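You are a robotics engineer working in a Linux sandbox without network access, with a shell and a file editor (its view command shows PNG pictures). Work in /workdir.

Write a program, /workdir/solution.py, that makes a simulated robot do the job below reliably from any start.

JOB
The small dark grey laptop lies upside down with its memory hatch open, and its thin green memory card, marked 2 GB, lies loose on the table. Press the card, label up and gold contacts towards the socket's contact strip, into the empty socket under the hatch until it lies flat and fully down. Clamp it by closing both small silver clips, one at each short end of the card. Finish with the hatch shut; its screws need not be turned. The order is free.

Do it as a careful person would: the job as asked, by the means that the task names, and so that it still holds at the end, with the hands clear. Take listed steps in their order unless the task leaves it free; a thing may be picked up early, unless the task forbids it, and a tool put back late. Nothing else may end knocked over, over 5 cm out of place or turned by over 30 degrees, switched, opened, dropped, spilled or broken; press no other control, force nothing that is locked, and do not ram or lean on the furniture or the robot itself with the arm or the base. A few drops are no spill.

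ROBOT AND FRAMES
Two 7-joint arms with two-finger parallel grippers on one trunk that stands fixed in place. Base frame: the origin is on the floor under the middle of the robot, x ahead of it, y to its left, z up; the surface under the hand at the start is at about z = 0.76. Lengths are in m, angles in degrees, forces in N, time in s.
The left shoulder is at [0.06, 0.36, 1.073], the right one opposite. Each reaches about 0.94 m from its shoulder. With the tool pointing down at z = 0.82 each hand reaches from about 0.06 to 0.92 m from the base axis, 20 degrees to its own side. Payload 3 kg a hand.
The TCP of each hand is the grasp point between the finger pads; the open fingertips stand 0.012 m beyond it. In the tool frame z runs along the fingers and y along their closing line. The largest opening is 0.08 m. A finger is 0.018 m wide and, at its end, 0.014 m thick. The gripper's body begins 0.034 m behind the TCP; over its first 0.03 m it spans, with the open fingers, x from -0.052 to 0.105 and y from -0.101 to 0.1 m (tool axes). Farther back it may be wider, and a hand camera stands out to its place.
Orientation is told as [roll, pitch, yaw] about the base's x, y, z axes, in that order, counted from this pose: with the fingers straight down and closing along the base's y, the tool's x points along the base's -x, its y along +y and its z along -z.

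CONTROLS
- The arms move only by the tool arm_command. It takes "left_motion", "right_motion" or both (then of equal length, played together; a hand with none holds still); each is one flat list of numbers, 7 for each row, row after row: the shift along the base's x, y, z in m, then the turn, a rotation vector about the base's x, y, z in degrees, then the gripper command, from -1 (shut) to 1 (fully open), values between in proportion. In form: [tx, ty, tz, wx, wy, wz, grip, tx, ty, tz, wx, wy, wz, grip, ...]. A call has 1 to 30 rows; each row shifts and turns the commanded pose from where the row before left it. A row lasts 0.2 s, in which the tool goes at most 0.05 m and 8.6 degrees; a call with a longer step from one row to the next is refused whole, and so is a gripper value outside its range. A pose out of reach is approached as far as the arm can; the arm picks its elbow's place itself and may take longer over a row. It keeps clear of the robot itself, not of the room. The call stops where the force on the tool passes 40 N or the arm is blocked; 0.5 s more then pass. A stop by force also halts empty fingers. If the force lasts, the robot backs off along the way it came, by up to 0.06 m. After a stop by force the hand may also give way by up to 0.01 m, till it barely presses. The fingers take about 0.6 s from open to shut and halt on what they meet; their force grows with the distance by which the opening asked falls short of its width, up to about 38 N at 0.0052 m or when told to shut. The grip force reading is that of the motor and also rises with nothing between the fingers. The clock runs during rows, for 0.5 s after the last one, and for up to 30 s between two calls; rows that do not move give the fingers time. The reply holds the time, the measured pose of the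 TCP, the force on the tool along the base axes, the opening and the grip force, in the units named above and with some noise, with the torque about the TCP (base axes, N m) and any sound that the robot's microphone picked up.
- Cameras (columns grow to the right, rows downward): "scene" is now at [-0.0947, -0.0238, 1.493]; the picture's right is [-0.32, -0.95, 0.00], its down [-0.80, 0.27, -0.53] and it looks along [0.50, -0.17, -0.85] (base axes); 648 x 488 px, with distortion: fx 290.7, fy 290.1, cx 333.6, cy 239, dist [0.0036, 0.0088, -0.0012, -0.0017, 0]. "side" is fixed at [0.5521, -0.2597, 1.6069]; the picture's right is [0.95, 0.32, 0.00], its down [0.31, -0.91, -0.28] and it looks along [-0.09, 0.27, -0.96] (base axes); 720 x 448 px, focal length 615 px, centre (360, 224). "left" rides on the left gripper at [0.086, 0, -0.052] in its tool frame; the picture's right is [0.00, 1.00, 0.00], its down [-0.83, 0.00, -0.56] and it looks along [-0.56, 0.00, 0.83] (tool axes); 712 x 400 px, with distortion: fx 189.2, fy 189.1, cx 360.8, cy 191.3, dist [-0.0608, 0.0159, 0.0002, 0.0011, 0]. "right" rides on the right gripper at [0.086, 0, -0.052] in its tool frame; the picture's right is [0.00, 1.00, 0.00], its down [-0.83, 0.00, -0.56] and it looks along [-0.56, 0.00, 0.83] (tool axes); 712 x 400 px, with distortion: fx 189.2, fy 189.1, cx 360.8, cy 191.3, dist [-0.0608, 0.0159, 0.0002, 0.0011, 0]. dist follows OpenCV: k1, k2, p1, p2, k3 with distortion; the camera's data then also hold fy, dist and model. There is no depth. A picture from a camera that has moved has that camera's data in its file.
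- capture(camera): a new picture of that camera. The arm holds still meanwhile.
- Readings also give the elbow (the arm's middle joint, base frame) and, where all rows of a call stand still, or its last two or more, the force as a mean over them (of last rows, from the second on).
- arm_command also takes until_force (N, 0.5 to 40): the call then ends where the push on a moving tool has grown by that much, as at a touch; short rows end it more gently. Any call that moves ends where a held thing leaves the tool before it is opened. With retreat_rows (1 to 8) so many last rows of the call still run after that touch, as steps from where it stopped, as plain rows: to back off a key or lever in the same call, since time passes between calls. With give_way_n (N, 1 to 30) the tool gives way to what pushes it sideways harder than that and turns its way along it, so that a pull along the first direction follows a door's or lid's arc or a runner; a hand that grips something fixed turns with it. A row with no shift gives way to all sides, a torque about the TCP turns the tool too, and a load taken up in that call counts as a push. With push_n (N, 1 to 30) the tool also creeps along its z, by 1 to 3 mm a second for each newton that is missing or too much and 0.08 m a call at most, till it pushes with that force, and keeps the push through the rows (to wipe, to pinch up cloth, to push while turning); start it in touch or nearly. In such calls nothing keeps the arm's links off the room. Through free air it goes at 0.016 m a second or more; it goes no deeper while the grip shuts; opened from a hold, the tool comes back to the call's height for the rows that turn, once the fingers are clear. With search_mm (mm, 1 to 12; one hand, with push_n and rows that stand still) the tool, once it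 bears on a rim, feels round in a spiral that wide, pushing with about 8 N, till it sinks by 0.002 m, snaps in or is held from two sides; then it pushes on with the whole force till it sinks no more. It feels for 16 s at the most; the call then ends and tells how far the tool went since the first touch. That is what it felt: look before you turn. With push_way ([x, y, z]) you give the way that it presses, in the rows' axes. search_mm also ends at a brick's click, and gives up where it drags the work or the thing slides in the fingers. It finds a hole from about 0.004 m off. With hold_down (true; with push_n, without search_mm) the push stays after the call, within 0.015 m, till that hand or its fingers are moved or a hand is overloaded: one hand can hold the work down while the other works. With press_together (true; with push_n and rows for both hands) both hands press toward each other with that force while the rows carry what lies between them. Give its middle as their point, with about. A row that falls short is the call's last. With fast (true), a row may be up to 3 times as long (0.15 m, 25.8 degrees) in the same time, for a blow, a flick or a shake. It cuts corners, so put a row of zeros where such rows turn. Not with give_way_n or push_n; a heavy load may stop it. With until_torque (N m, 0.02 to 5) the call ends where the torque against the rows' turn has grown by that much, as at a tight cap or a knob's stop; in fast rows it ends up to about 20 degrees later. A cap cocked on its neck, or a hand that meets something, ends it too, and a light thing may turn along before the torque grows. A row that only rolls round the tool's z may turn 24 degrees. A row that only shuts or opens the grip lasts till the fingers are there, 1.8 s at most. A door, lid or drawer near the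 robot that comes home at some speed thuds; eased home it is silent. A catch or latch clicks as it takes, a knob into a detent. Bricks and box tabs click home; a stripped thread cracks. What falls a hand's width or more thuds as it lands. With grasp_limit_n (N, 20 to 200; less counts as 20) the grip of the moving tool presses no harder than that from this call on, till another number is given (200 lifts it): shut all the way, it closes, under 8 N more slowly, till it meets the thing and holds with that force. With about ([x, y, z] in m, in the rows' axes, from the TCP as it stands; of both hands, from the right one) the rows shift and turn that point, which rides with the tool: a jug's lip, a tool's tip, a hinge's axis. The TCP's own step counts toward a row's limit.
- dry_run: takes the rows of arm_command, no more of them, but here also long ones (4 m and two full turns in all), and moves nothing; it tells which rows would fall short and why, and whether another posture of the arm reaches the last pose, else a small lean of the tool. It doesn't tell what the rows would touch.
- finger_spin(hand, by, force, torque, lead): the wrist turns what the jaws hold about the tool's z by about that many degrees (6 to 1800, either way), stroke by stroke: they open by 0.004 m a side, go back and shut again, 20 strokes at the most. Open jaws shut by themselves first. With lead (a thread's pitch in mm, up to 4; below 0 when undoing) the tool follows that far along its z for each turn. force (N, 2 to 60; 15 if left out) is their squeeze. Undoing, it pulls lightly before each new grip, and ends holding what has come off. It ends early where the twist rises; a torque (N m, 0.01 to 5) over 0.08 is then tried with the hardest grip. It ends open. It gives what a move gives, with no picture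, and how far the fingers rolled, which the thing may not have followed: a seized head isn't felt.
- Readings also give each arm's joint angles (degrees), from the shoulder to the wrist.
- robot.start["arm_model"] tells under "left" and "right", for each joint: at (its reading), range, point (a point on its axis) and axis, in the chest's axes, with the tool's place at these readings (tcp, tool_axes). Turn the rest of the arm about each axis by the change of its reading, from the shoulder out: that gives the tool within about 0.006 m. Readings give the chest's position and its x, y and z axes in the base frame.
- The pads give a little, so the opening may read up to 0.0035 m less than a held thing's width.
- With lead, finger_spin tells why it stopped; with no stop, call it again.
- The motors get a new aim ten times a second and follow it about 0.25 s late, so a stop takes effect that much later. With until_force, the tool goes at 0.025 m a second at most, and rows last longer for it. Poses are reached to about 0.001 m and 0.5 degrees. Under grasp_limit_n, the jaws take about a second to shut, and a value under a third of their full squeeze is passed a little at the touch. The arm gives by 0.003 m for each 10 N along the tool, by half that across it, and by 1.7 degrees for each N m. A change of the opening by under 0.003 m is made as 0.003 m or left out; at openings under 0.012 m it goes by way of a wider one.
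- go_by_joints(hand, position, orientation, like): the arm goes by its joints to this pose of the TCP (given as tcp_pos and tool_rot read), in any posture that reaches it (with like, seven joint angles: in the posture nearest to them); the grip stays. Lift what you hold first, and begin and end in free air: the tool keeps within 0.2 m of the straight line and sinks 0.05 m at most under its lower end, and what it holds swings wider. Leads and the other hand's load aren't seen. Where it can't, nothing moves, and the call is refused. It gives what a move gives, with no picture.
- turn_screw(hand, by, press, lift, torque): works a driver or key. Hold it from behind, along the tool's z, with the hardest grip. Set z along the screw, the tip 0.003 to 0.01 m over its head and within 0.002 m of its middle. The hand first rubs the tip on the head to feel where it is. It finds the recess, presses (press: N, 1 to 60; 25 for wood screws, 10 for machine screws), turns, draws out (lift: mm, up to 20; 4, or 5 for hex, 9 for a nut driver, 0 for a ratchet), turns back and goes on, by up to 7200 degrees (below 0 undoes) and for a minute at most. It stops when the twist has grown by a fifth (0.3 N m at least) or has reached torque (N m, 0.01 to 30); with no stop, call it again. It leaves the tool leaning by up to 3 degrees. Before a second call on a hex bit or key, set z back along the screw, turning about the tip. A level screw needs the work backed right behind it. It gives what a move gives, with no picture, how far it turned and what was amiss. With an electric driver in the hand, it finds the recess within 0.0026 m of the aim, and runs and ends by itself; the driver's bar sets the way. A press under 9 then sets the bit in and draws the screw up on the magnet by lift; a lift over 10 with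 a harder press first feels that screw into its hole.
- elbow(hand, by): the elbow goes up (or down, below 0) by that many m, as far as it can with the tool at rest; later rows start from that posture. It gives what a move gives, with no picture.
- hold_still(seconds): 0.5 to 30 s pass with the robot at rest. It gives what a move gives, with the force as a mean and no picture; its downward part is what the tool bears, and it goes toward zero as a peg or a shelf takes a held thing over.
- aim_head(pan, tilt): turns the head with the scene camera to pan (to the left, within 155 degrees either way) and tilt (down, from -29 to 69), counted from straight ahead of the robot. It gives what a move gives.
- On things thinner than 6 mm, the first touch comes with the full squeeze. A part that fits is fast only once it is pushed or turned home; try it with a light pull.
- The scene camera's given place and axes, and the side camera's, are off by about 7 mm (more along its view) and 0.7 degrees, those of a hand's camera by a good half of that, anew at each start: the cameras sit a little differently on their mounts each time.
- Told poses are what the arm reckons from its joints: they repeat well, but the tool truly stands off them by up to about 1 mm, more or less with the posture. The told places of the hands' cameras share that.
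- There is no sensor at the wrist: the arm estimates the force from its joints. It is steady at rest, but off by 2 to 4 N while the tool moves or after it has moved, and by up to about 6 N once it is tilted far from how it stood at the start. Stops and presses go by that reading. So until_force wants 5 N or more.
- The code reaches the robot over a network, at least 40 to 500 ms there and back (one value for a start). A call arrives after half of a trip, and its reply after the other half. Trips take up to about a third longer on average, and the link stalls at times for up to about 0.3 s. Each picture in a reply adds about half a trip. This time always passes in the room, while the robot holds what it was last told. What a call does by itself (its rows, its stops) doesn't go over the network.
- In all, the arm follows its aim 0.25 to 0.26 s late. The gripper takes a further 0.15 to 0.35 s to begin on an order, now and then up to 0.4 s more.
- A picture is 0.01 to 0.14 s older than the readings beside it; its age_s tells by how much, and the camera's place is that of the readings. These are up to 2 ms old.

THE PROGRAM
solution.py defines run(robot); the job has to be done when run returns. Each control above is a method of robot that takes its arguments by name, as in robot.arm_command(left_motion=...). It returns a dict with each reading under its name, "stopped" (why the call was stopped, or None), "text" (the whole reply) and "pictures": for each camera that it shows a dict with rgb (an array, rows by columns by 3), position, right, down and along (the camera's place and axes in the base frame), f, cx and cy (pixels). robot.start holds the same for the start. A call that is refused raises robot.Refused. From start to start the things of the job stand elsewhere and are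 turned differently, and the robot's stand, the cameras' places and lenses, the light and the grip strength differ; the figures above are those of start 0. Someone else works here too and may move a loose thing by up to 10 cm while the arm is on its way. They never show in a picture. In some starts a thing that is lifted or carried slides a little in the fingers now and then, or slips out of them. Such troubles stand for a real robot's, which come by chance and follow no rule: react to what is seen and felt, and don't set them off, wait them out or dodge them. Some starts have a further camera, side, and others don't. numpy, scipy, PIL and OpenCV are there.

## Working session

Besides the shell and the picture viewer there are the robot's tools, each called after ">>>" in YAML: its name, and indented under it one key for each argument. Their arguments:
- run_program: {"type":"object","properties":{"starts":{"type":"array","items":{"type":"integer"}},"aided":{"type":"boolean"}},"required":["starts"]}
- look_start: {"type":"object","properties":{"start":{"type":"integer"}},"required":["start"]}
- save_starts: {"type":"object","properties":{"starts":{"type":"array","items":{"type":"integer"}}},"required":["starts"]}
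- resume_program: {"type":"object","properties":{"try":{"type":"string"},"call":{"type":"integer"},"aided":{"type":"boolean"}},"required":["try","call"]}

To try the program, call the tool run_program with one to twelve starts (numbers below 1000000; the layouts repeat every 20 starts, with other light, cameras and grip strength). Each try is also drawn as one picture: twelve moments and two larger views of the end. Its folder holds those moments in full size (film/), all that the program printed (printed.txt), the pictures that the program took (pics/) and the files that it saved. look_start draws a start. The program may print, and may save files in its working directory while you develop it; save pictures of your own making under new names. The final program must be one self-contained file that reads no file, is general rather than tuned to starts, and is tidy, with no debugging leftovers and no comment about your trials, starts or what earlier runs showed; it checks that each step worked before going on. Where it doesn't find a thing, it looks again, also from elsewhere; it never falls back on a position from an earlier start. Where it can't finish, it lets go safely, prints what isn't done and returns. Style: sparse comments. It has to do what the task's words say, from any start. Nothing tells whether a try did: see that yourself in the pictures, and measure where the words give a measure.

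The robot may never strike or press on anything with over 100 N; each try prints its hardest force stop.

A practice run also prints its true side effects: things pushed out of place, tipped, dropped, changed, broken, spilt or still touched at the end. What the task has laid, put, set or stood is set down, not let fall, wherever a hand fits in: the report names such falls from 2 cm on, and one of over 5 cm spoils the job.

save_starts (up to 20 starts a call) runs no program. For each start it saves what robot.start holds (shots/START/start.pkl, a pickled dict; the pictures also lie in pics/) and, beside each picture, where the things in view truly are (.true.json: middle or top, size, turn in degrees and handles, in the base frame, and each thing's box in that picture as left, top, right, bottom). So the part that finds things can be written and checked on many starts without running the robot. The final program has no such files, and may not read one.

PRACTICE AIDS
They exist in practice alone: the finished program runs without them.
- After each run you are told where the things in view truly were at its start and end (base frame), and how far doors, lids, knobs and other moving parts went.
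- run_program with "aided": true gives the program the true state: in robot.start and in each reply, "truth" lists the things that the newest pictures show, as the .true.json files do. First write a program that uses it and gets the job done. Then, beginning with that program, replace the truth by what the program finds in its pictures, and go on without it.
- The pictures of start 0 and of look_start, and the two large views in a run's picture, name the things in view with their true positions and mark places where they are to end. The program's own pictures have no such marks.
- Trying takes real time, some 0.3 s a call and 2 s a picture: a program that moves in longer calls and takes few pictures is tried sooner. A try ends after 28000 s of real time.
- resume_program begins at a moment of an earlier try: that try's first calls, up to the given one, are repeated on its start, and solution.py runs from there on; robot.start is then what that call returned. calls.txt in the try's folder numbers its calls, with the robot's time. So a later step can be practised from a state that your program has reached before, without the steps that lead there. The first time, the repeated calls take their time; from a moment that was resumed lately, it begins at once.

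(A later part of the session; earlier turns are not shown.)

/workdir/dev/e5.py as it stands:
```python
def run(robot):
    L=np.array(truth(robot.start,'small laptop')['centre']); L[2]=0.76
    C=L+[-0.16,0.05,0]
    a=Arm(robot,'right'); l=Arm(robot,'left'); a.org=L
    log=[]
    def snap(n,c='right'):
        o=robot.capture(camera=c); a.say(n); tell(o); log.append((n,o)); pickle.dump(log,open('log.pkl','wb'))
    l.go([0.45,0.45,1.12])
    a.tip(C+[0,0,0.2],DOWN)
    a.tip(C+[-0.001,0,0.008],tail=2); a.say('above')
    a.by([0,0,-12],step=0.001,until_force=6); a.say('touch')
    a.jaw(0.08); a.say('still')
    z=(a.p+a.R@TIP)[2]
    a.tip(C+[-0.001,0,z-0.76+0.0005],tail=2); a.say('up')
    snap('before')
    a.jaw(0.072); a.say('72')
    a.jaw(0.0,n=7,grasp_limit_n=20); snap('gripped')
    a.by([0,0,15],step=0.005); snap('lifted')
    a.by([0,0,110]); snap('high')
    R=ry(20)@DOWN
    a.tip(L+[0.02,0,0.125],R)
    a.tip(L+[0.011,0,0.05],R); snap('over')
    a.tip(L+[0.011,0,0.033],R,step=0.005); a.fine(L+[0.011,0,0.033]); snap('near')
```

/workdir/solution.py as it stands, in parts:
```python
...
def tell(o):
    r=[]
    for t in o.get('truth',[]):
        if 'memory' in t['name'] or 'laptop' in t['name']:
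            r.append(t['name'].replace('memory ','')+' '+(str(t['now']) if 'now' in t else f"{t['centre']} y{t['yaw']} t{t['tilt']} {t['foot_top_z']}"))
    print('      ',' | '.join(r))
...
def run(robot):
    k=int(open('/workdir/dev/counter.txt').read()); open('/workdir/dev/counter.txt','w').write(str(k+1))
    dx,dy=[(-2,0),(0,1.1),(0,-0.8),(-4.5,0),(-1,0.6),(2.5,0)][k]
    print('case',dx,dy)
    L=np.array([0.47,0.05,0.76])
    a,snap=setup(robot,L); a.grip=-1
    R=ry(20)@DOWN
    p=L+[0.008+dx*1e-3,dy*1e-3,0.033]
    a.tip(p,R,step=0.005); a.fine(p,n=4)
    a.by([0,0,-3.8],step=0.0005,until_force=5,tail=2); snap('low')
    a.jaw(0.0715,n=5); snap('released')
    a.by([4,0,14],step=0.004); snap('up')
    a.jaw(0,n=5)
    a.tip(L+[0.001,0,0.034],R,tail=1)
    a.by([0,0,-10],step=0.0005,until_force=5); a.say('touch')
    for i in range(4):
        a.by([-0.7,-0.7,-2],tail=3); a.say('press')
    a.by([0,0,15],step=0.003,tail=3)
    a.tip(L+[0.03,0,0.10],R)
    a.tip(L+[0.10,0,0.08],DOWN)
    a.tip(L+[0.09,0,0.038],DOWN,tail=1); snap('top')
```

View /workdir/dev/a.png

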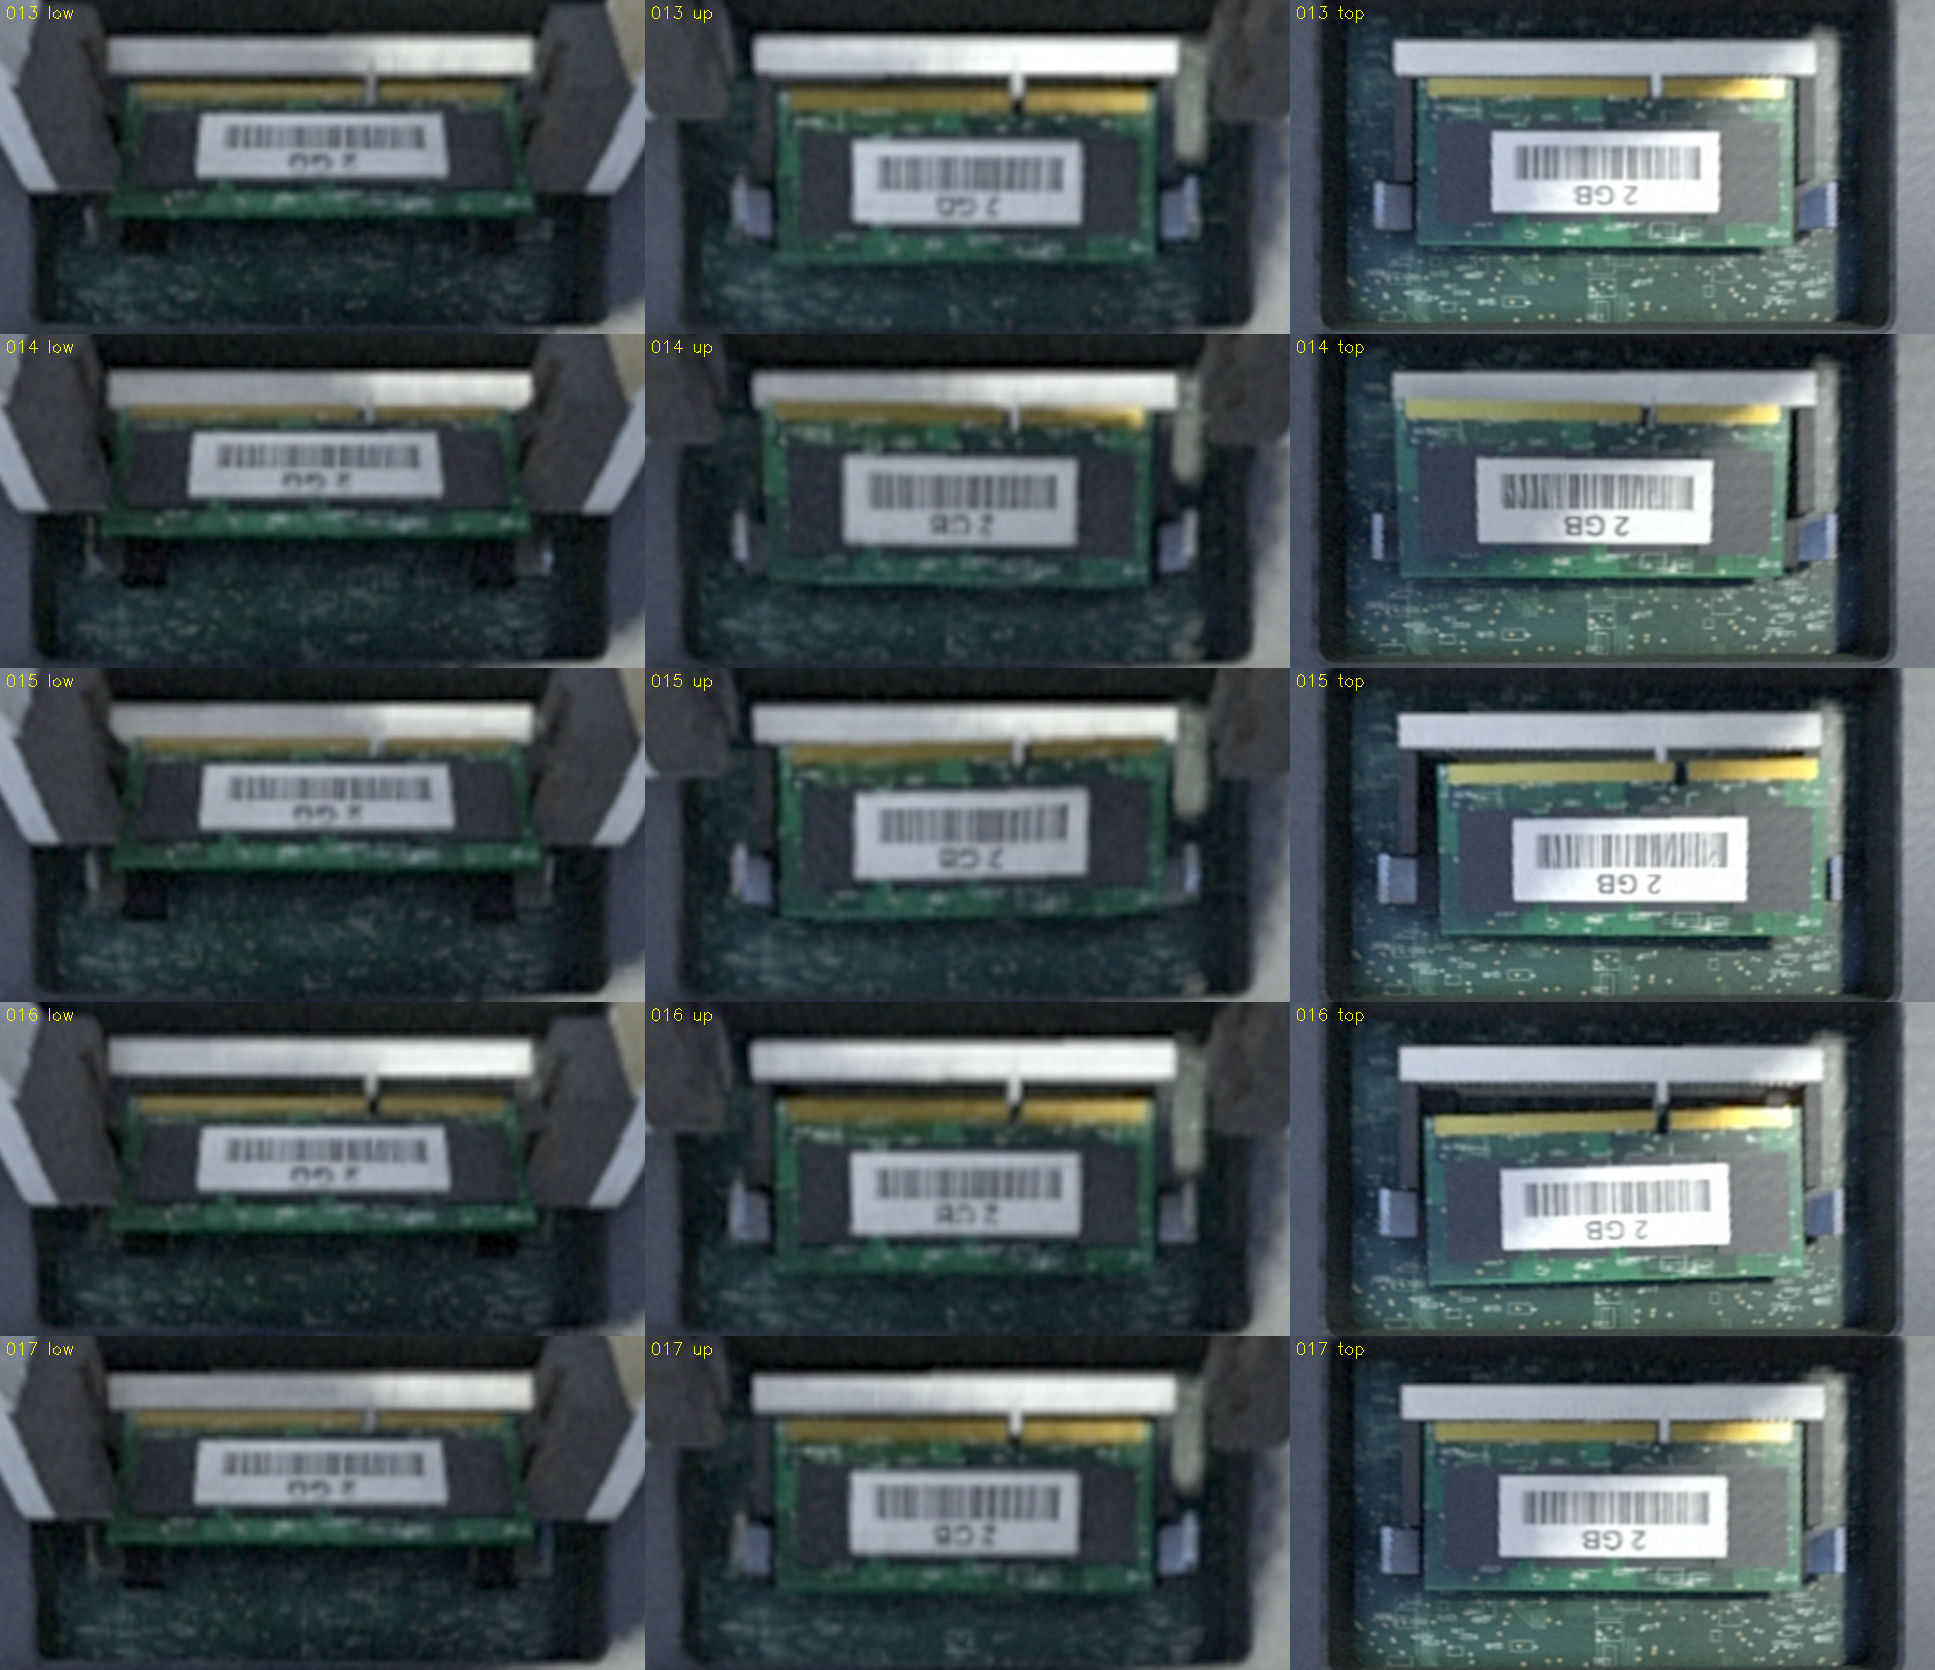

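```bash
cd /workdir && cat > dev/arm.py <<'EOF'
import numpy as np
import cv2
from scipy.optimize import least_squares
from scipy.spatial.transform import Rotation as Rot

def frame(x=0, y=0, z=0, yaw=0, pitch=0, roll=0):
    T = np.eye(4)
    T[:3, :3] = Rot.from_euler("xyz", [roll, pitch, yaw], degrees=True).as_matrix()
    T[:3, 3] = x, y, z
    return T

inv = np.linalg.inv

def angles(T):
    return Rot.from_matrix(T[:3, :3]).as_euler("xyz", degrees=True)

class Arm:
    def __init__(self, robot, side):
        self.robot, self.side = robot, side
        self.heard = ""
        self.read(robot.start)
        self.aim = self.pose.copy()
        self.grip = float(np.clip(self.width / 40 - 1, -1, 1))

    def read(self, reply):
        self.last = reply
        roll, pitch, yaw = reply[self.side + "_tool_rot"]
        tcp = np.array(reply[self.side + "_tcp_pos"]) * 1000
        self.pose = frame(*tcp, yaw, pitch, roll) @ frame(z=-12)
        self.force = np.array(reply[self.side + "_contact_force"], float)
        self.width = reply[self.side + "_grip_width"] * 1000

    def move(self, *goals, step=40, rest=0, **options):
        rows, at = [], self.aim @ frame(z=12)
        for goal in goals:
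            to = goal @ frame(z=12)
            shift = to[:3, 3] - at[:3, 3]
            turn = Rot.from_matrix(to[:3, :3] @ at[:3, :3].T).as_rotvec(degrees=True)
            n = int(np.ceil(max(np.linalg.norm(shift) / step, np.linalg.norm(turn) / 7.5, 1)))
            rows += [[*shift / n / 1000, *turn / n, self.grip]] * n
            at = to
        rows += [[0] * 6 + [self.grip]] * rest
        for i in range(0, len(rows), 30):
            flat = [float(v) for row in rows[i:i + 30] for v in row]
            reply = self.robot.arm_command(**{self.side + "_motion": flat}, **options)
            self.read(reply)
            ex=[x for x in reply['text'].split('\n') if not x.startswith(('left','right','time','chest','head','truth'))]
            if ex: print('   >>',' | '.join(ex).replace('the force on the tool changed by as much as was asked; the commanded pose now lies on the row\'s line, as far along as the tool got','touch')[:300])
            self.heard += " ".join(s for s in reply["text"].split("\n") if s.startswith("heard"))
            if reply["stopped"]:
                self.aim = self.pose.copy()
                return False
        self.aim = at @ frame(z=-12)
        return True

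    def shift(self, d, **options):
        return self.move(frame(*d) @ self.aim, **options)

    def jaws(self, width, rest=4, **options):
        self.grip = float(np.clip(width / 40 - 1, -1, 1))
        return self.move(rest=rest, **options)
EOF
cat > dev/a1.py <<'EOF'
import pickle
np.set_printoptions(precision=2,suppress=True,linewidth=200)
def truth(o,name):
    for t in o.get('truth',[]):
        if t['name']==name: return t
def tell(o):
    r=[]
    for t in o.get('truth',[]):
        if 'memory' in t['name'] or 'laptop' in t['name']:
            r.append(t['name'].replace('memory ','')+' '+(str(t['now']) if 'now' in t else f"{t['centre']} y{t['yaw']} t{t['tilt']}"))
    return ' | '.join(r)
def run(robot):
    log=[]
    try: job(robot,log)
    finally: pickle.dump(log,open('log.pkl','wb'))
def job(robot,log):
    a=Arm(robot,'right'); l=Arm(robot,'left')
    S={'L':np.eye(4)}
    def say(n):
        P=inv(S['L'])@a.pose
        print(n,'t',a.last['time'],P[:3,3],angles(P),'F',a.force,'w',round(a.width,1))
    def snap(n):
        o=robot.capture(camera='right'); a.read(o); log.append((n,o)); say(n); print('       ',tell(o)); return o
    def pose(o,name):
        t=truth(o,name)
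        return None if t is None else frame(t['centre'][0]*1e3,t['centre'][1]*1e3,t['foot_top_z'][0]*1e3,t['yaw']-90)
    def settle(goal,n=6):
        for i in range(n):
            e=goal[:3,3]-a.pose[:3,3]
            if abs(e[1])<0.15 and np.all(abs(e)<0.45): break
            a.shift(e*0.8,rest=1)
    def press(most,word):
        start=a.aim.copy(); f0=a.force.copy(); a.heard=''
        for i in range(8):
            f=a.force-f0
            if f[2]>most or word in a.heard: break
            a.shift([np.clip(f[0]*0.4,-1,1),np.clip(f[1]*0.4,-1,1),-2],rest=2); say('press')
        a.move(frame(z=1)@start,step=3)
    l.move(frame(450,450,1110))
    a.move(frame(520,-20,1020,0,25),rest=1); o=snap('survey')
    L=S['L']=pose(o,'small laptop')
    for yaw,pitch,x,y in ((0,35,50,0),(65,15,55,75),(-65,15,55,-75),(0,0,110,0)):
        a.move(L@frame(x,y,115,yaw,pitch),rest=1); o=snap('cal')
    a.move(L@frame(90,0,80),L@frame(90,0,40),rest=1); o=snap('top')
    a.move(L@frame(90,0,125),L@frame(-100,30,125,0,10),rest=1); o=snap('cardfar')
    for k in range(3):
        C=pose(o,'memory module')
        a.move(C@frame(-8,0,125),C@frame(-8,0,30),rest=1); o=snap('cardnear')
        if np.allclose(pose(o,'memory module'),C): break
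        a.shift([0,0,95])
    a.move(C@frame(-8,0,6),rest=1)
    a.shift([0,0,-10],step=0.7,until_force=5); say('touch')
    a.shift([0,0,0.5],rest=1); say('up')
    a.jaws(72); a.jaws(0,rest=7,grasp_limit_n=20); snap('gripped')
    a.shift([0,0,15],step=5,rest=1); snap('lifted')
    a.shift([0,0,100]); a.move(L@frame(20,0,125,0,25),rest=1); o=snap('carried')
    if a.width<60: return
    L=S['L']=pose(o,'small laptop')
    a.move(L@frame(8,0,55,0,25),rest=1); snap('hover1')
    a.move(L@frame(0,0,38,0,25),step=6,rest=1); snap('hover2')
    g=L@frame(2,0,35.5,0,25); a.move(g,step=3,rest=1); settle(g); snap('hover3')
    a.shift([0,0,-4],step=0.5,until_force=5,rest=2); snap('low')
    a.jaws(71.5,rest=5); say('released')
    a.shift([4,0,14],step=4,rest=1); snap('up')
    a.jaws(0,rest=5)
    a.move(L@frame(0,0,33,0,20),rest=1); a.heard=''
    a.shift([0,0,-10],step=0.5,until_force=5); say('touch')
    if 'snap' not in a.heard:
        a.shift([2,0,-0.8],step=0.5,rest=1); say('dragged')
        if 'snap' not in a.heard: press(28,'snap')
    a.shift([0,0,12],step=4)
    a.jaws(80); o=snap('pressed')
    a.grip=0
    for s in (-1,1):
        a.move(L@frame(-5.5,s*24,40,0,15),L@frame(-5.5,s*24,33,0,15),rest=1)
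        a.shift([0,0,-10],step=0.5,until_force=5); say('touch'); a.heard=''
        z=a.pose[2,3]-L[2,3]
        a.move(L@frame(-5.5,s*24,z,0,15),L@frame(-5.5,s*11.5,z,0,15),step=1,rest=2); say('swept')
        if 'click' not in a.heard: press(25,'click')
        a.shift([0,0,10],step=3)
    a.grip=1; a.move(L@frame(5,0,45,0,20),rest=3); snap('clipped')
    a.move(L@frame(90,0,70,0,15),L@frame(90,0,40),rest=1); snap('top2')
    a.grip=0.05
    a.move(L@frame(90,0,130),L@frame(-100,0,130),L@frame(-100,0,82))
    way=[]
    for ang in range(125,0,-8):
        t=np.radians(ang)
        x,z=-25+60*np.cos(t)-3*np.sin(t),27+60*np.sin(t)+3*np.cos(t)
        if ang>90: x=min(x,-25+80*np.cos(t)-3)
        way.append(L@frame(x-9,0,z))
    a.move(*way,step=5); say('arc')
    a.shift([0,0,-12],step=0.5,until_force=5); say('touch')
    a.shift([0,0,30],step=10)
    a.move(L@frame(70,0,80),rest=1); snap('end')
EOF
cat dev/arm.py dev/a1.py > solution.py
```

```text
(no output)
```

>>> run_program:
  starts: [0,1,2]
  aided: true

```text
start 0: the program crashed; ended at 5 s after 3 calls; force stops 0; side effects: none; picture: runs/018_start0/film.png
truly, at the start (base frame, m): small laptop middle [0.57, -0.05, 0.773], turned 90.0 degrees; memory hatch middle [0.525, -0.05, 0.825], turned to 118.2 degrees (shut 0.0, open 120.0); kitchen scale tare button middle [0.384, 0.175, 0.779], slid to -0.0 (shut 0.0, open 0.002); kitchen scale middle [0.47, 0.23, 0.769], turned -90.0 degrees; pliers middle [0.797, -0.168, 0.768], turned 100.0 degrees; memory module middle [0.41, 0.0, 0.762], turned 90.0 degrees; spray bottle trigger middle [0.998, -0.282, 0.985], turned to -0.0 degrees (shut 0.0, open 20.0); drinking glass middle [0.68, 0.41, 0.815], turned 90.0 degrees; spray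 bottle middle [0.98, -0.25, 0.895], turned 120.0 degrees
truly, at the end (base frame, m): small laptop middle [0.57, -0.05, 0.773], turned 90.0 degrees; memory hatch middle [0.525, -0.05, 0.825], turned to 118.2 degrees (shut 0.0, open 120.0); memory module middle [0.41, 0.0, 0.762], turned 90.0 degrees; kitchen scale tare button middle [0.384, 0.175, 0.779], slid to -0.0 (shut 0.0, open 0.002); kitchen scale middle [0.47, 0.23, 0.769], turned -90.0 degrees; drinking glass middle [0.68, 0.41, 0.815], turned 90.0 degrees; pliers middle [0.797, -0.168, 0.768], turned 100.0 degrees; parts bin middle [0.65, 0.63, 0.797], turned 160.0 degrees
truly, parts that move: memory hatch turns from 0 (shut) to 120 (open) degrees: 118.2 at the start, 118.2 to 118.2 on the way, 118.2 at the end; kitchen scale tare button slides from 0 (shut) to 2 (open) mm: -0 at the start, -0 to -0 on the way, -0 at the end; spray bottle trigger turns from 0 (shut) to 20 (open) degrees: -0 at the start, -0 to -0 on the way, -0 at the end
Traceback (most recent call last):
  File "solution.py", line 75, in run
    try: job(robot,log)
         ~~~^^^^^^^^^^^
  File "solution.py", line 101, in job
    a.move(frame(520,-20,1020,0,25),rest=1); o=snap('survey')
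                                               ~~~~^^^^^^^^^^
  File "solution.py", line 84, in snap
    o=robot.capture(camera='right'); a.read(o); log.append((n,o)); say(n); print('       ',tell(o)); return o
                                     ~~~~~~^^^
  File "solution.py", line 27, in read
    roll, pitch, yaw = reply[self.side + "_tool_rot"]
                       ~~~~~^^^^^^^^^^^^^^^^^^^^^^^^^
KeyError: 'right_tool_rot'

start 1: the program crashed; ended at 5 s after 3 calls; force stops 0; side effects: none; picture: runs/018_start1/film.png
truly, at the start (base frame, m): small laptop middle [0.47, 0.05, 0.773], turned 90.0 degrees; right memory clip middle [0.472, 0.09, 0.782], turned to 65.0 degrees (shut 0.0, open 65.0); memory hatch middle [0.425, 0.05, 0.825], turned to 118.2 degrees (shut 0.0, open 120.0); drinking glass middle [0.58, 0.51, 0.815], turned 90.0 degrees; pliers middle [0.697, -0.067, 0.768], turned 100.0 degrees; spray bottle trigger middle [0.898, -0.181, 0.985], turned to -0.0 degrees (shut 0.0, open 20.0); kitchen scale middle [0.37, 0.33, 0.769], turned -90.0 degrees; water beaker middle [0.71, 0.52, 0.825], turned 90.0 degrees; spray bottle middle [0.88, -0.15, 0.895], turned 120.0 degrees; kitchen scale tare button middle [0.284, 0.275, 0.779], slid to -0.0 (shut 0.0, open 0.002); microfibre cloth middle [0.799, 0.251, 0.763], its own corners [[0.976, 0.094, 0.763], [0.955, 0.417, 0.764], [0.632, 0.402, 0.763], [0.653, 0.08, 0.765]], 100% lying open
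truly, at the end (base frame, m): small laptop middle [0.47, 0.05, 0.773], turned 90.0 degrees; memory hatch middle [0.425, 0.05, 0.825], turned to 118.2 degrees (shut 0.0, open 120.0); pliers middle [0.697, -0.067, 0.768], turned 100.0 degrees; drinking glass middle [0.58, 0.51, 0.815], turned 90.0 degrees; memory module middle [0.31, 0.1, 0.762], turned 90.0 degrees; kitchen scale middle [0.37, 0.33, 0.769], turned -90.0 degrees; water beaker middle [0.71, 0.52, 0.825], turned 90.0 degrees; spray bottle trigger middle [0.898, -0.181, 0.985], turned to -0.0 degrees (shut 0.0, open 20.0); spray bottle middle [0.88, -0.15, 0.895], turned 120.0 degrees; kitchen scale tare button middle [0.284, 0.275, 0.779], slid to -0.0 (shut 0.0, open 0.002); parts bin middle [0.55, 0.73, 0.797], turned 160.0 degrees
truly, parts that move: right memory clip turns from 0 (shut) to 65 (open) degrees: 65 at the start, 65 to 65 on the way, 65 at the end; memory hatch turns from 0 (shut) to 120 (open) degrees: 118.2 at the start, 118.2 to 118.2 on the way, 118.2 at the end; spray bottle trigger turns from 0 (shut) to 20 (open) degrees: -0 at the start, -0 to -0 on the way, -0 at the end; kitchen scale tare button slides from 0 (shut) to 2 (open) mm: -0 at the start, -0 to -0 on the way, -0 at the end
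Traceback (most recent call last):
  File "solution.py", line 75, in run
    try: job(robot,log)
         ~~~^^^^^^^^^^^
  File "solution.py", line 101, in job
    a.move(frame(520,-20,1020,0,25),rest=1); o=snap('survey')
                                               ~~~~^^^^^^^^^^
  File "solution.py", line 84, in snap
    o=robot.capture(camera='right'); a.read(o); log.append((n,o)); say(n); print('       ',tell(o)); return o
                                     ~~~~~~^^^
  File "solution.py", line 27, in read
    roll, pitch, yaw = reply[self.side + "_tool_rot"]
                       ~~~~~^^^^^^^^^^^^^^^^^^^^^^^^^
KeyError: 'right_tool_rot'

start 2: the program crashed; ended at 4 s after 3 calls; force stops 0; side effects: none; picture: runs/018_start2/film.png
truly, at the start (base frame, m): small laptop middle [0.57, 0.0, 0.773], turned 90.0 degrees; memory hatch middle [0.525, 0.0, 0.825], turned to 118.2 degrees (shut 0.0, open 120.0); kitchen scale tare button middle [0.384, 0.225, 0.779], slid to -0.0 (shut 0.0, open 0.002); kitchen scale middle [0.47, 0.28, 0.769], turned -90.0 degrees; memory module middle [0.41, 0.05, 0.762], turned 90.0 degrees; pliers middle [0.797, -0.117, 0.768], turned 100.0 degrees; drinking glass middle [0.68, 0.46, 0.815], turned 90.0 degrees
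truly, at the end (base frame, m): small laptop middle [0.57, 0.0, 0.773], turned 90.0 degrees; memory hatch middle [0.525, 0.0, 0.825], turned to 118.2 degrees (shut 0.0, open 120.0); memory module middle [0.41, 0.05, 0.762], turned 90.0 degrees; kitchen scale tare button middle [0.384, 0.225, 0.779], slid to -0.0 (shut 0.0, open 0.002); kitchen scale middle [0.47, 0.28, 0.769], turned -90.0 degrees; drinking glass middle [0.68, 0.46, 0.815], turned 90.0 degrees; pliers middle [0.797, -0.117, 0.768], turned 100.0 degrees
truly, parts that move: memory hatch turns from 0 (shut) to 120 (open) degrees: 118.2 at the start, 118.2 to 118.2 on the way, 118.2 at the end; kitchen scale tare button slides from 0 (shut) to 2 (open) mm: -0 at the start, -0 to -0 on the way, -0 at the end
Traceback (most recent call last):
  File "solution.py", line 75, in run
    try: job(robot,log)
         ~~~^^^^^^^^^^^
  File "solution.py", line 101, in job
    a.move(frame(520,-20,1020,0,25),rest=1); o=snap('survey')
                                               ~~~~^^^^^^^^^^
  File "solution.py", line 84, in snap
    o=robot.capture(camera='right'); a.read(o); log.append((n,o)); say(n); print('       ',tell(o)); return o
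                                     ~~~~~~^^^
  File "solution.py", line 27, in read
    roll, pitch, yaw = reply[self.side + "_tool_rot"]
                       ~~~~~^^^^^^^^^^^^^^^^^^^^^^^^^
KeyError: 'right_tool_rot'
```

```bash
cd /workdir && sed -i "s/o=robot.capture(camera='right'); a.read(o); log.append((n,o))/o=robot.capture(camera='right'); o['hand']=a.pose.copy(); o['width']=a.width; log.append((n,o))/" dev/a1.py && cat dev/arm.py dev/a1.py > solution.py; rm -rf runs/018*
```

```text
(no output)
```

>>> run_program:
  starts: [0,1,2]
  aided: true

```text
start 0: the program ran to its end; ended at 107 s after 71 calls; force stops 0; side effects: none; picture: runs/019_start0/film.png
truly, at the start (base frame, m): small laptop middle [0.57, -0.05, 0.773], turned 90.0 degrees; memory hatch middle [0.525, -0.05, 0.825], turned to 118.2 degrees (shut 0.0, open 120.0); kitchen scale tare button middle [0.384, 0.175, 0.779], slid to -0.0 (shut 0.0, open 0.002); kitchen scale middle [0.47, 0.23, 0.769], turned -90.0 degrees; pliers middle [0.797, -0.168, 0.768], turned 100.0 degrees; memory module middle [0.41, 0.0, 0.762], turned 90.0 degrees; spray bottle trigger middle [0.998, -0.282, 0.985], turned to -0.0 degrees (shut 0.0, open 20.0); drinking glass middle [0.68, 0.41, 0.815], turned 90.0 degrees; spray bottle middle [0.98, -0.25, 0.895], turned 120.0 degrees
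truly, at the end (base frame, m): small laptop middle [0.57, -0.05, 0.773], turned 90.0 degrees; memory hatch middle [0.588, -0.05, 0.788], turned to 1.1 degrees (shut 0.0, open 120.0); left hatch screw middle [0.617, -0.09, 0.791], turned to 0.0 degrees (shut 0.0, open 1440.0); right hatch screw middle [0.617, -0.01, 0.791], turned to 0.0 degrees (shut 0.0, open 1440.0); memory module middle [0.58, -0.05, 0.782], turned 90.0 degrees; pliers middle [0.797, -0.168, 0.768], turned 100.0 degrees; kitchen scale middle [0.47, 0.23, 0.769], turned -90.0 degrees; microfibre cloth middle [0.899, 0.151, 0.763], its own corners [[1.076, -0.007, 0.763], [1.055, 0.316, 0.764], [0.733, 0.302, 0.763], [0.753, -0.02, 0.765]], 100% lying open; kitchen scale tare button middle [0.384, 0.175, 0.779], slid to -0.0 (shut 0.0, open 0.002); spray bottle middle [0.98, -0.25, 0.895], turned 120.0 degrees; drinking glass middle [0.68, 0.41, 0.815], turned 90.0 degrees; parts bin middle [0.65, 0.63, 0.797], turned 160.0 degrees
truly, parts that move: memory hatch turns from 0 (shut) to 120 (open) degrees: 118.2 at the start, 1.1 to 118.6 on the way, 1.1 at the end; kitchen scale tare button slides from 0 (shut) to 2 (open) mm: -0 at the start, -0 to -0 on the way, -0 at the end; spray bottle trigger turns from 0 (shut) to 20 (open) degrees: -0 at the start, -0 to -0 on the way, -0 at the end; left memory clip turns from 0 (shut) to 65 (open) degrees: 65 at the start, -0 to 65 on the way, -0 at the end; right memory clip turns from 0 (shut) to 65 (open) degrees: 65 at the start, -0 to 65 on the way, -0 at the end; right hatch screw turns from 0 (shut) to 1440 (open) degrees: -0 at the start, -0 to -0 on the way, 0 at the end; left hatch screw turns from 0 (shut) to 1440 (open) degrees: -0 at the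 start, -0 to -0 on the way, 0 at the end
.773] y90.0 t0 | left clip 65.0 | right clip 65.0 | hatch 118.2 | module [0.579, -0.05, 0.793] y90.0 t29
low t 43.3 [ 1.91  0.31 31.83] [ 0.1 25.1  0.1] F [ 0.3 -1.9 -0.1] w 66.6
        small laptop [0.57, -0.05, 0.773] y90.0 t0 | left clip 65.0 | right clip 65.0 | hatch 118.2 | module [0.579, -0.05, 0.789] y90.0 t29
released t 45.3 [ 1.91  0.31 31.83] [ 0.1 25.1  0.1] F [ 0.2 -1.8 -1. ] w 71.8
up t 46.9 [ 5.71  0.21 45.23] [ 0.1 25.1  0.1] F [-0.6 -0.6 -0.5] w 71.8
        small laptop [0.57, -0.05, 0.773] y90.0 t0 | left clip 65.0 | right clip 65.0 | hatch 118.2 | module [0.578, -0.05, 0.782] y90.0 t0
   >> heard: snap | stopped in row 18 (right hand): touch
touch t 56.5 [ 0.42 -0.6  27.72] [ 0.  19.9  0. ] F [ 1.6 -0.6  0.7] w 0.0
pressed t 59.8 [-0.38 -0.9  39.62] [ 0.  19.9  0. ] F [ 0.5 -0.9 -1.8] w 79.9
        small laptop [0.57, -0.05, 0.773] y90.0 t0 | left clip 65.0 | right clip 65.0 | hatch 118.3 | module [0.58, -0.05, 0.782] y90.0 t0
   >> stopped in row 13 (right hand): touch
touch t 64.4 [ -5.95 -24.27  28.82] [ 0.1 15.2 -0.2] F [-1.4 -0.5 -2.1] w 40.0
swept t 68.2 [ -5.74 -10.85  28.99] [-0.2 14.7  0.2] F [ 0.8 -0.8  1.5] w 40.3
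press t 69.3 [ -5.44 -10.05  28.49] [-0.2 14.7  0.2] F [ 0.  -0.6  3.6] w 40.0
   >> heard: click
press t 70.5 [-5.42 -9.67 28.09] [-0.3 14.6  0.2] F [-1.7  0.7  7.1] w 40.0
   >> stopped in row 13 (right hand): touch
touch t 77.2 [-5.65 25.08 28.69] [-0.  14.7  0.3] F [ 0.6 -0.5 -0.9] w 40.0
swept t 81.1 [-5.75 10.53 29.02] [ 0.1 15.2 -0.2] F [0.8 0.8 0.3] w 40.0
press t 82.3 [-5.65 10.47 28.82] [ 0.3 15.2 -0.1] F [-0.8 -0.5  4.2] w 40.0
   >> heard: click
press t 83.4 [-5.11 10.29 28.41] [ 0.4 15.  -0.1] F [-2.4 -2.   6. ] w 40.0
clipped t 87.1 [ 4.36 -0.93 45.54] [-0.2 20.2 -0.2] F [ 0.4  1.  -0.7] w 79.9
        small laptop [0.57, -0.05, 0.773] y90.0 t0 | left clip -0.0 | right clip -0.0 | hatch 118.6 | module [0.58, -0.05, 0.782] y90.0 t0
top2 t 89.0 [89.86 -0.14 39.6 ] [-0.2  0.2 -0.3] F [ 0.3 -0.3 -0.4] w 79.9
        small laptop [0.57, -0.05, 0.773] y90.0 t0 | left clip -0.0 | right clip -0.0 | hatch 118.6 | module [0.58, -0.05, 0.782] y90.0 t0
arc t 100.3 [25.36 -0.9  35.2 ] [0.  0.2 0. ] F [ 0.1  0.  -1.2] w 42.2
   >> stopped in row 16 (right hand): touch
touch t 104.1 [25.26 -0.9  30.  ] [0.  0.2 0. ] F [ 0.4 -1.1 -1.5] w 42.2
end t 106.4 [70.52 -0.24 80.1 ] [-0.2 -0.1  0. ] F [ 0.   1.1 -0.6] w 42.2
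        small laptop [0.57, -0.05, 0.773] y90.0 t0 | hatch 1.1 | module [0.58, -0.05, 0.782] y90.0 t0

start 1: the program ran to its end; ended at 148 s after 88 calls; force stops 0; side effects: none; picture: runs/019_start1/film.png
truly, at the start (base frame, m): small laptop middle [0.47, 0.05, 0.773], turned 90.0 degrees; right memory clip middle [0.472, 0.09, 0.782], turned to 65.0 degrees (shut 0.0, open 65.0); memory hatch middle [0.425, 0.05, 0.825], turned to 118.2 degrees (shut 0.0, open 120.0); drinking glass middle [0.58, 0.51, 0.815], turned 90.0 degrees; pliers middle [0.697, -0.067, 0.768], turned 100.0 degrees; spray bottle trigger middle [0.898, -0.181, 0.985], turned to -0.0 degrees (shut 0.0, open 20.0); kitchen scale middle [0.37, 0.33, 0.769], turned -90.0 degrees; water beaker middle [0.71, 0.52, 0.825], turned 90.0 degrees; spray bottle middle [0.88, -0.15, 0.895], turned 120.0 degrees; kitchen scale tare button middle [0.284, 0.275, 0.779], slid to -0.0 (shut 0.0, open 0.002); microfibre cloth middle [0.799, 0.251, 0.763], its own corners [[0.976, 0.094, 0.763], [0.955, 0.417, 0.764], [0.632, 0.402, 0.763], [0.653, 0.08, 0.765]], 100% lying open
truly, at the end (base frame, m): small laptop middle [0.47, 0.044, 0.773], turned 90.0 degrees; memory hatch middle [0.488, 0.044, 0.79], turned to 3.4 degrees (shut 0.0, open 120.0); right hatch screw middle [0.517, 0.084, 0.794], turned to 0.0 degrees (shut 0.0, open 1440.0); left hatch screw middle [0.517, 0.004, 0.794], turned to 0.0 degrees (shut 0.0, open 1440.0); memory module middle [0.479, 0.049, 0.786], turned 90.0 degrees; pliers middle [0.697, -0.067, 0.768], turned 100.0 degrees; kitchen scale middle [0.37, 0.33, 0.769], turned -90.0 degrees; microfibre cloth middle [0.799, 0.251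, 0.763], its own corners [[0.976, 0.094, 0.763], [0.955, 0.417, 0.764], [0.632, 0.402, 0.763], [0.653, 0.08, 0.765]], 100% lying open; kitchen scale tare button middle [0.284, 0.275, 0.779], slid to -0.0 (shut 0.0, open 0.002); drinking glass middle [0.58, 0.51, 0.815], turned 90.0 degrees; spray bottle middle [0.88, -0.15, 0.895], turned 120.0 degrees; water beaker middle [0.71, 0.52, 0.825], turned 90.0 degrees; parts bin middle [0.55, 0.73, 0.797], turned 160.0 degrees
truly, parts that move: right memory clip turns from 0 (shut) to 65 (open) degrees: 65 at the start, 65 to 65 on the way, 65 at the end; memory hatch turns from 0 (shut) to 120 (open) degrees: 118.2 at the start, 2.8 to 119.1 on the way, 3.4 at the end; spray bottle trigger turns from 0 (shut) to 20 (open) degrees: -0 at the start, -0 to -0 on the way, -0 at the end; kitchen scale tare button slides from 0 (shut) to 2 (open) mm: -0 at the start, -0 to -0 on the way, -0 at the end; left memory clip turns from 0 (shut) to 65 (open) degrees: 65 at the start, -0 to 65 on the way, -0 at the end; left hatch screw turns from 0 (shut) to 1440 (open) degrees: -0 at the start, -0 to -0 on the way, 0 at the end; right hatch screw turns from 0 (shut) to 1440 (open) degrees: -0 at the start, -0 to -0 on the way, 0 at the end
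.1 [ 1.9   0.39 29.42] [ 0.1 20.   0.4] F [-4.4 -2.4 11.6] w 0.0
press t 77.5 [ 1.92  0.61 29.42] [ 0.2 19.9  0.4] F [-3.9 -0.7 13.3] w 0.0
press t 78.9 [ 2.05  0.73 29.5 ] [ 0.3 19.7  0.5] F [-3.2 -1.2 17.1] w 0.0
press t 80.3 [ 2.05  0.75 29.4 ] [ 0.4 19.7  0.5] F [-4.6 -0.7 21.2] w 0.0
press t 81.7 [ 2.01  0.85 29.28] [ 0.4 19.4  0.5] F [-4.2 -1.1 25.6] w 0.0
press t 83.1 [ 2.03  0.95 29.27] [ 0.4 19.3  0.5] F [-3.3 -1.5 29.5] w 0.0
press t 84.4 [ 2.03  1.05 29.17] [ 0.4 19.3  0.5] F [-4.7 -2.6 34. ] w 0.0
pressed t 90.3 [ 2.2  -0.54 41.52] [-0.1 20.   0.3] F [-0.3 -0.3 -0.6] w 79.9
        small laptop [0.47, 0.05, 0.773] y90.0 t0 | left clip 65.0 | right clip 65.0 | hatch 118.6 | module [0.48, 0.051, 0.785] y90.0 t6
   >> stopped in row 12 (right hand): touch
touch t 95.3 [ -5.55 -23.77  28.89] [ 0.1 14.7 -0.1] F [-1.3 -0.3  1.3] w 40.0
   >> heard: click
swept t 99.4 [ -5.95 -10.89  28.72] [ 0.  15.2 -0.1] F [-0.3 -0.7  0.6] w 40.0
   >> stopped in row 15 (right hand): touch
touch t 106.1 [-6.27 24.76 28.83] [-0.2 15.3 -0.1] F [-1.5 -0.5  0.8] w 40.0
swept t 110.3 [-5.35 12.42 29.19] [ 0.1 14.7  0. ] F [-0.8  3.8  2.6] w 40.5
press t 111.8 [-4.95 12.14 29.09] [ 0.2 14.7  0. ] F [-1.   4.5  4.5] w 40.7
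press t 113.3 [-4.92 12.48 28.99] [ 0.4 14.6  0. ] F [-1.4  2.7  8.8] w 40.3
press t 114.7 [-4.5  12.52 28.68] [ 0.6 14.5  0.2] F [-3.   2.8 13. ] w 40.3
press t 116.1 [-4.58 12.56 28.48] [ 0.8 14.4  0.2] F [-3.1  1.6 17.1] w 40.1
press t 117.4 [-4.54 12.51 28.37] [ 1.1 14.2  0.3] F [-2.3  2.8 20.5] w 40.3
press t 118.8 [-4.6  12.46 28.16] [ 1.3 14.   0.3] F [-1.5  2.6 24.3] w 40.3
press t 120.2 [-4.5  12.29 28.16] [ 1.5 14.   0.4] F [-3.1  1.4 29. ] w 40.1
clipped t 125.3 [ 5.42 -1.11 45.02] [ 0.  19.9  0.1] F [-0.6  0.   0.8] w 79.9
        small laptop [0.47, 0.044, 0.773] y90.0 t0 | left clip -0.0 | right clip 65.0 | hatch 119.1 | module [0.479, 0.049, 0.784] y91.0 t13
top2 t 127.8 [90.74 -0.82 40.  ] [-0.1 -0.2  0. ] F [-1.6  1.3 -1.3] w 79.9
        small laptop [0.47, 0.044, 0.773] y90.0 t0 | left clip -0.0 | right clip 65.0 | hatch 119.1 | module [0.479, 0.049, 0.784] y91.0 t13
arc t 140.7 [26.16 -0.26 35.  ] [-0.3 -0.3 -0.1] F [-1.7  0.   0.1] w 41.0
   >> stopped in row 15 (right hand): touch
touch t 144.5 [26.28 -0.34 31.5 ] [-0.2 -0.4 -0.1] F [-1.3 -0.6  1.4] w 40.9
end t 147.3 [69.94 -0.98 79.3 ] [ 0.1  0.3 -0.1] F [-1.5  0.3 -0.2] w 41.0
        small laptop [0.47, 0.044, 0.773] y90.0 t0 | hatch 3.4 | module [0.479, 0.049, 0.786] y90.0 t4

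start 2: the program ran to its end; ended at 117 s after 71 calls; force stops 0; side effects: none; picture: runs/019_start2/film.png
truly, at the start (base frame, m): small laptop middle [0.57, 0.0, 0.773], turned 90.0 degrees; memory hatch middle [0.525, 0.0, 0.825], turned to 118.2 degrees (shut 0.0, open 120.0); kitchen scale tare button middle [0.384, 0.225, 0.779], slid to -0.0 (shut 0.0, open 0.002); kitchen scale middle [0.47, 0.28, 0.769], turned -90.0 degrees; memory module middle [0.41, 0.05, 0.762], turned 90.0 degrees; pliers middle [0.797, -0.117, 0.768], turned 100.0 degrees; drinking glass middle [0.68, 0.46, 0.815], turned 90.0 degrees
truly, at the end (base frame, m): small laptop middle [0.57, 0.0, 0.773], turned 90.0 degrees; memory hatch middle [0.588, 0.0, 0.788], turned to 1.1 degrees (shut 0.0, open 120.0); left hatch screw middle [0.617, -0.04, 0.791], turned to 0.0 degrees (shut 0.0, open 1440.0); right hatch screw middle [0.617, 0.04, 0.791], turned to 0.0 degrees (shut 0.0, open 1440.0); memory module middle [0.58, 0.0, 0.782], turned 89.0 degrees; pliers middle [0.797, -0.117, 0.768], turned 100.0 degrees; kitchen scale middle [0.47, 0.28, 0.769], turned -90.0 degrees; microfibre cloth middle [0.899, 0.201, 0.763], its own corners [[1.076, 0.044, 0.763], [1.055, 0.367, 0.764], [0.732, 0.352, 0.763], [0.753, 0.03, 0.765]], 100% lying open; kitchen scale tare button middle [0.384, 0.225, 0.779], slid to -0.0 (shut 0.0, open 0.002); drinking glass middle [0.68, 0.46, 0.815], turned 90.0 degrees; spray bottle middle [0.98, -0.2, 0.895], turned 120.0 degrees
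truly, parts that move: memory hatch turns from 0 (shut) to 120 (open) degrees: 118.2 at the start, 1.1 to 118.5 on the way, 1.1 at the end; kitchen scale tare button slides from 0 (shut) to 2 (open) mm: -0 at the start, -0 to -0 on the way, -0 at the end; left memory clip turns from 0 (shut) to 65 (open) degrees: 65 at the start, 0 to 65 on the way, -0 at the end; right memory clip turns from 0 (shut) to 65 (open) degrees: 65 at the start, -0 to 65 on the way, -0 at the end; left hatch screw turns from 0 (shut) to 1440 (open) degrees: -0 at the start, -0 to -0 on the way, 0 at the end; right hatch screw turns from 0 (shut) to 1440 (open) degrees: -0 at the start, -0 to -0 on the way, 0 at the end
small laptop [0.57, 0.0, 0.773] y90.0 t0 | left clip 65.0 | right clip 65.0 | hatch 118.2 | module [0.578, 0.001, 0.796] y90.0 t25
hover3 t 52.2 [ 2.27 -0.43 35.61] [-0.1 24.8  0.1] F [ 0.5 -3.2 -1.5] w 66.7
        small laptop [0.57, 0.0, 0.773] y90.0 t0 | left clip 65.0 | right clip 65.0 | hatch 118.2 | module [0.58, 0.0, 0.794] y90.0 t25
low t 55.2 [ 1.87  0.57 31.11] [-0.1 24.8  0.1] F [ 0.4 -3.4 -1.9] w 66.7
        small laptop [0.57, 0.0, 0.773] y90.0 t0 | left clip 65.0 | right clip 65.0 | hatch 118.2 | module [0.579, 0.001, 0.789] y90.0 t25
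released t 57.8 [ 1.87  0.57 31.11] [-0.1 24.8  0.1] F [ 0.4 -3.1 -1.7] w 71.5
up t 59.6 [ 5.27 -0.53 45.11] [-0.1 24.8  0.1] F [ 0.6 -1.4 -2.2] w 71.5
        small laptop [0.57, 0.0, 0.773] y90.0 t0 | left clip 65.0 | right clip 65.0 | hatch 118.2 | module [0.579, 0.0, 0.782] y89.0 t0
   >> stopped in row 17 (right hand): touch
touch t 67.6 [ 0.04 -0.23 27.45] [-0.1 20.3  0.1] F [-0.1 -1.8 -1.3] w 0.0
   >> heard: snap
dragged t 69.5 [ 2.04  0.27 27.55] [-0.1 20.3  0.1] F [-2.3 -2.4  1.2] w 0.0
pressed t 73.0 [ 2.22  0.11 38.72] [ 0.1 19.9  0.1] F [-0.3 -0.5 -0.8] w 79.9
        small laptop [0.57, 0.0, 0.773] y90.0 t0 | left clip 65.0 | right clip 65.0 | hatch 118.3 | module [0.58, 0.0, 0.782] y89.0 t0
   >> stopped in row 14 (right hand): touch
touch t 78.2 [ -5.57 -23.56  28.4 ] [-0.3 14.8  0. ] F [-0.1 -2.7  0.1] w 39.8
   >> heard: click
swept t 82.1 [ -5.69 -10.96  28.3 ] [ 0.2 14.9  0.1] F [-0.6 -3.  -1. ] w 39.8
   >> stopped in row 14 (right hand): touch
touch t 88.5 [-5.49 24.64 28.4 ] [ 0.2 14.9  0.1] F [-1.3 -3.4 -1. ] w 39.8
   >> heard: click
swept t 92.4 [-5.29 10.84 28.4 ] [ 0.2 14.9  0.1] F [ 0.  -2.5 -2. ] w 39.8
clipped t 95.5 [ 5.42 -0.53 45.22] [-0.1 19.9  0.1] F [-0.1 -2.1 -0.1] w 79.9
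        small laptop [0.57, 0.0, 0.773] y90.0 t0 | left clip -0.0 | right clip -0.0 | hatch 118.5 | module [0.58, 0.0, 0.782] y89.0 t0
top2 t 97.7 [91.06 -0.68 40.1 ] [ 0.1  0.2 -0.2] F [-1.2 -1.3 -1.4] w 79.9
        small laptop [0.57, 0.0, 0.773] y90.0 t0 | left clip -0.0 | right clip -0.0 | hatch 118.5 | module [0.58, 0.0, 0.782] y89.0 t0
arc t 109.8 [26.26 -0.68 35.1 ] [ 0.1  0.2 -0.2] F [-0.1 -1.8 -2.7] w 42.0
   >> stopped in row 16 (right hand): touch
touch t 113.8 [25.86 -0.7  29.6 ] [ 0.   0.2 -0.2] F [-0.6 -2.  -1.8] w 42.0
end t 116.4 [70.06 -0.16 80.  ] [ 0.2 -0.3 -0.1] F [-0.8 -1.9 -3.1] w 42.0
        small laptop [0.57, 0.0, 0.773] y90.0 t0 | hatch 1.1 | module [0.58, 0.0, 0.782] y89.0 t0
```

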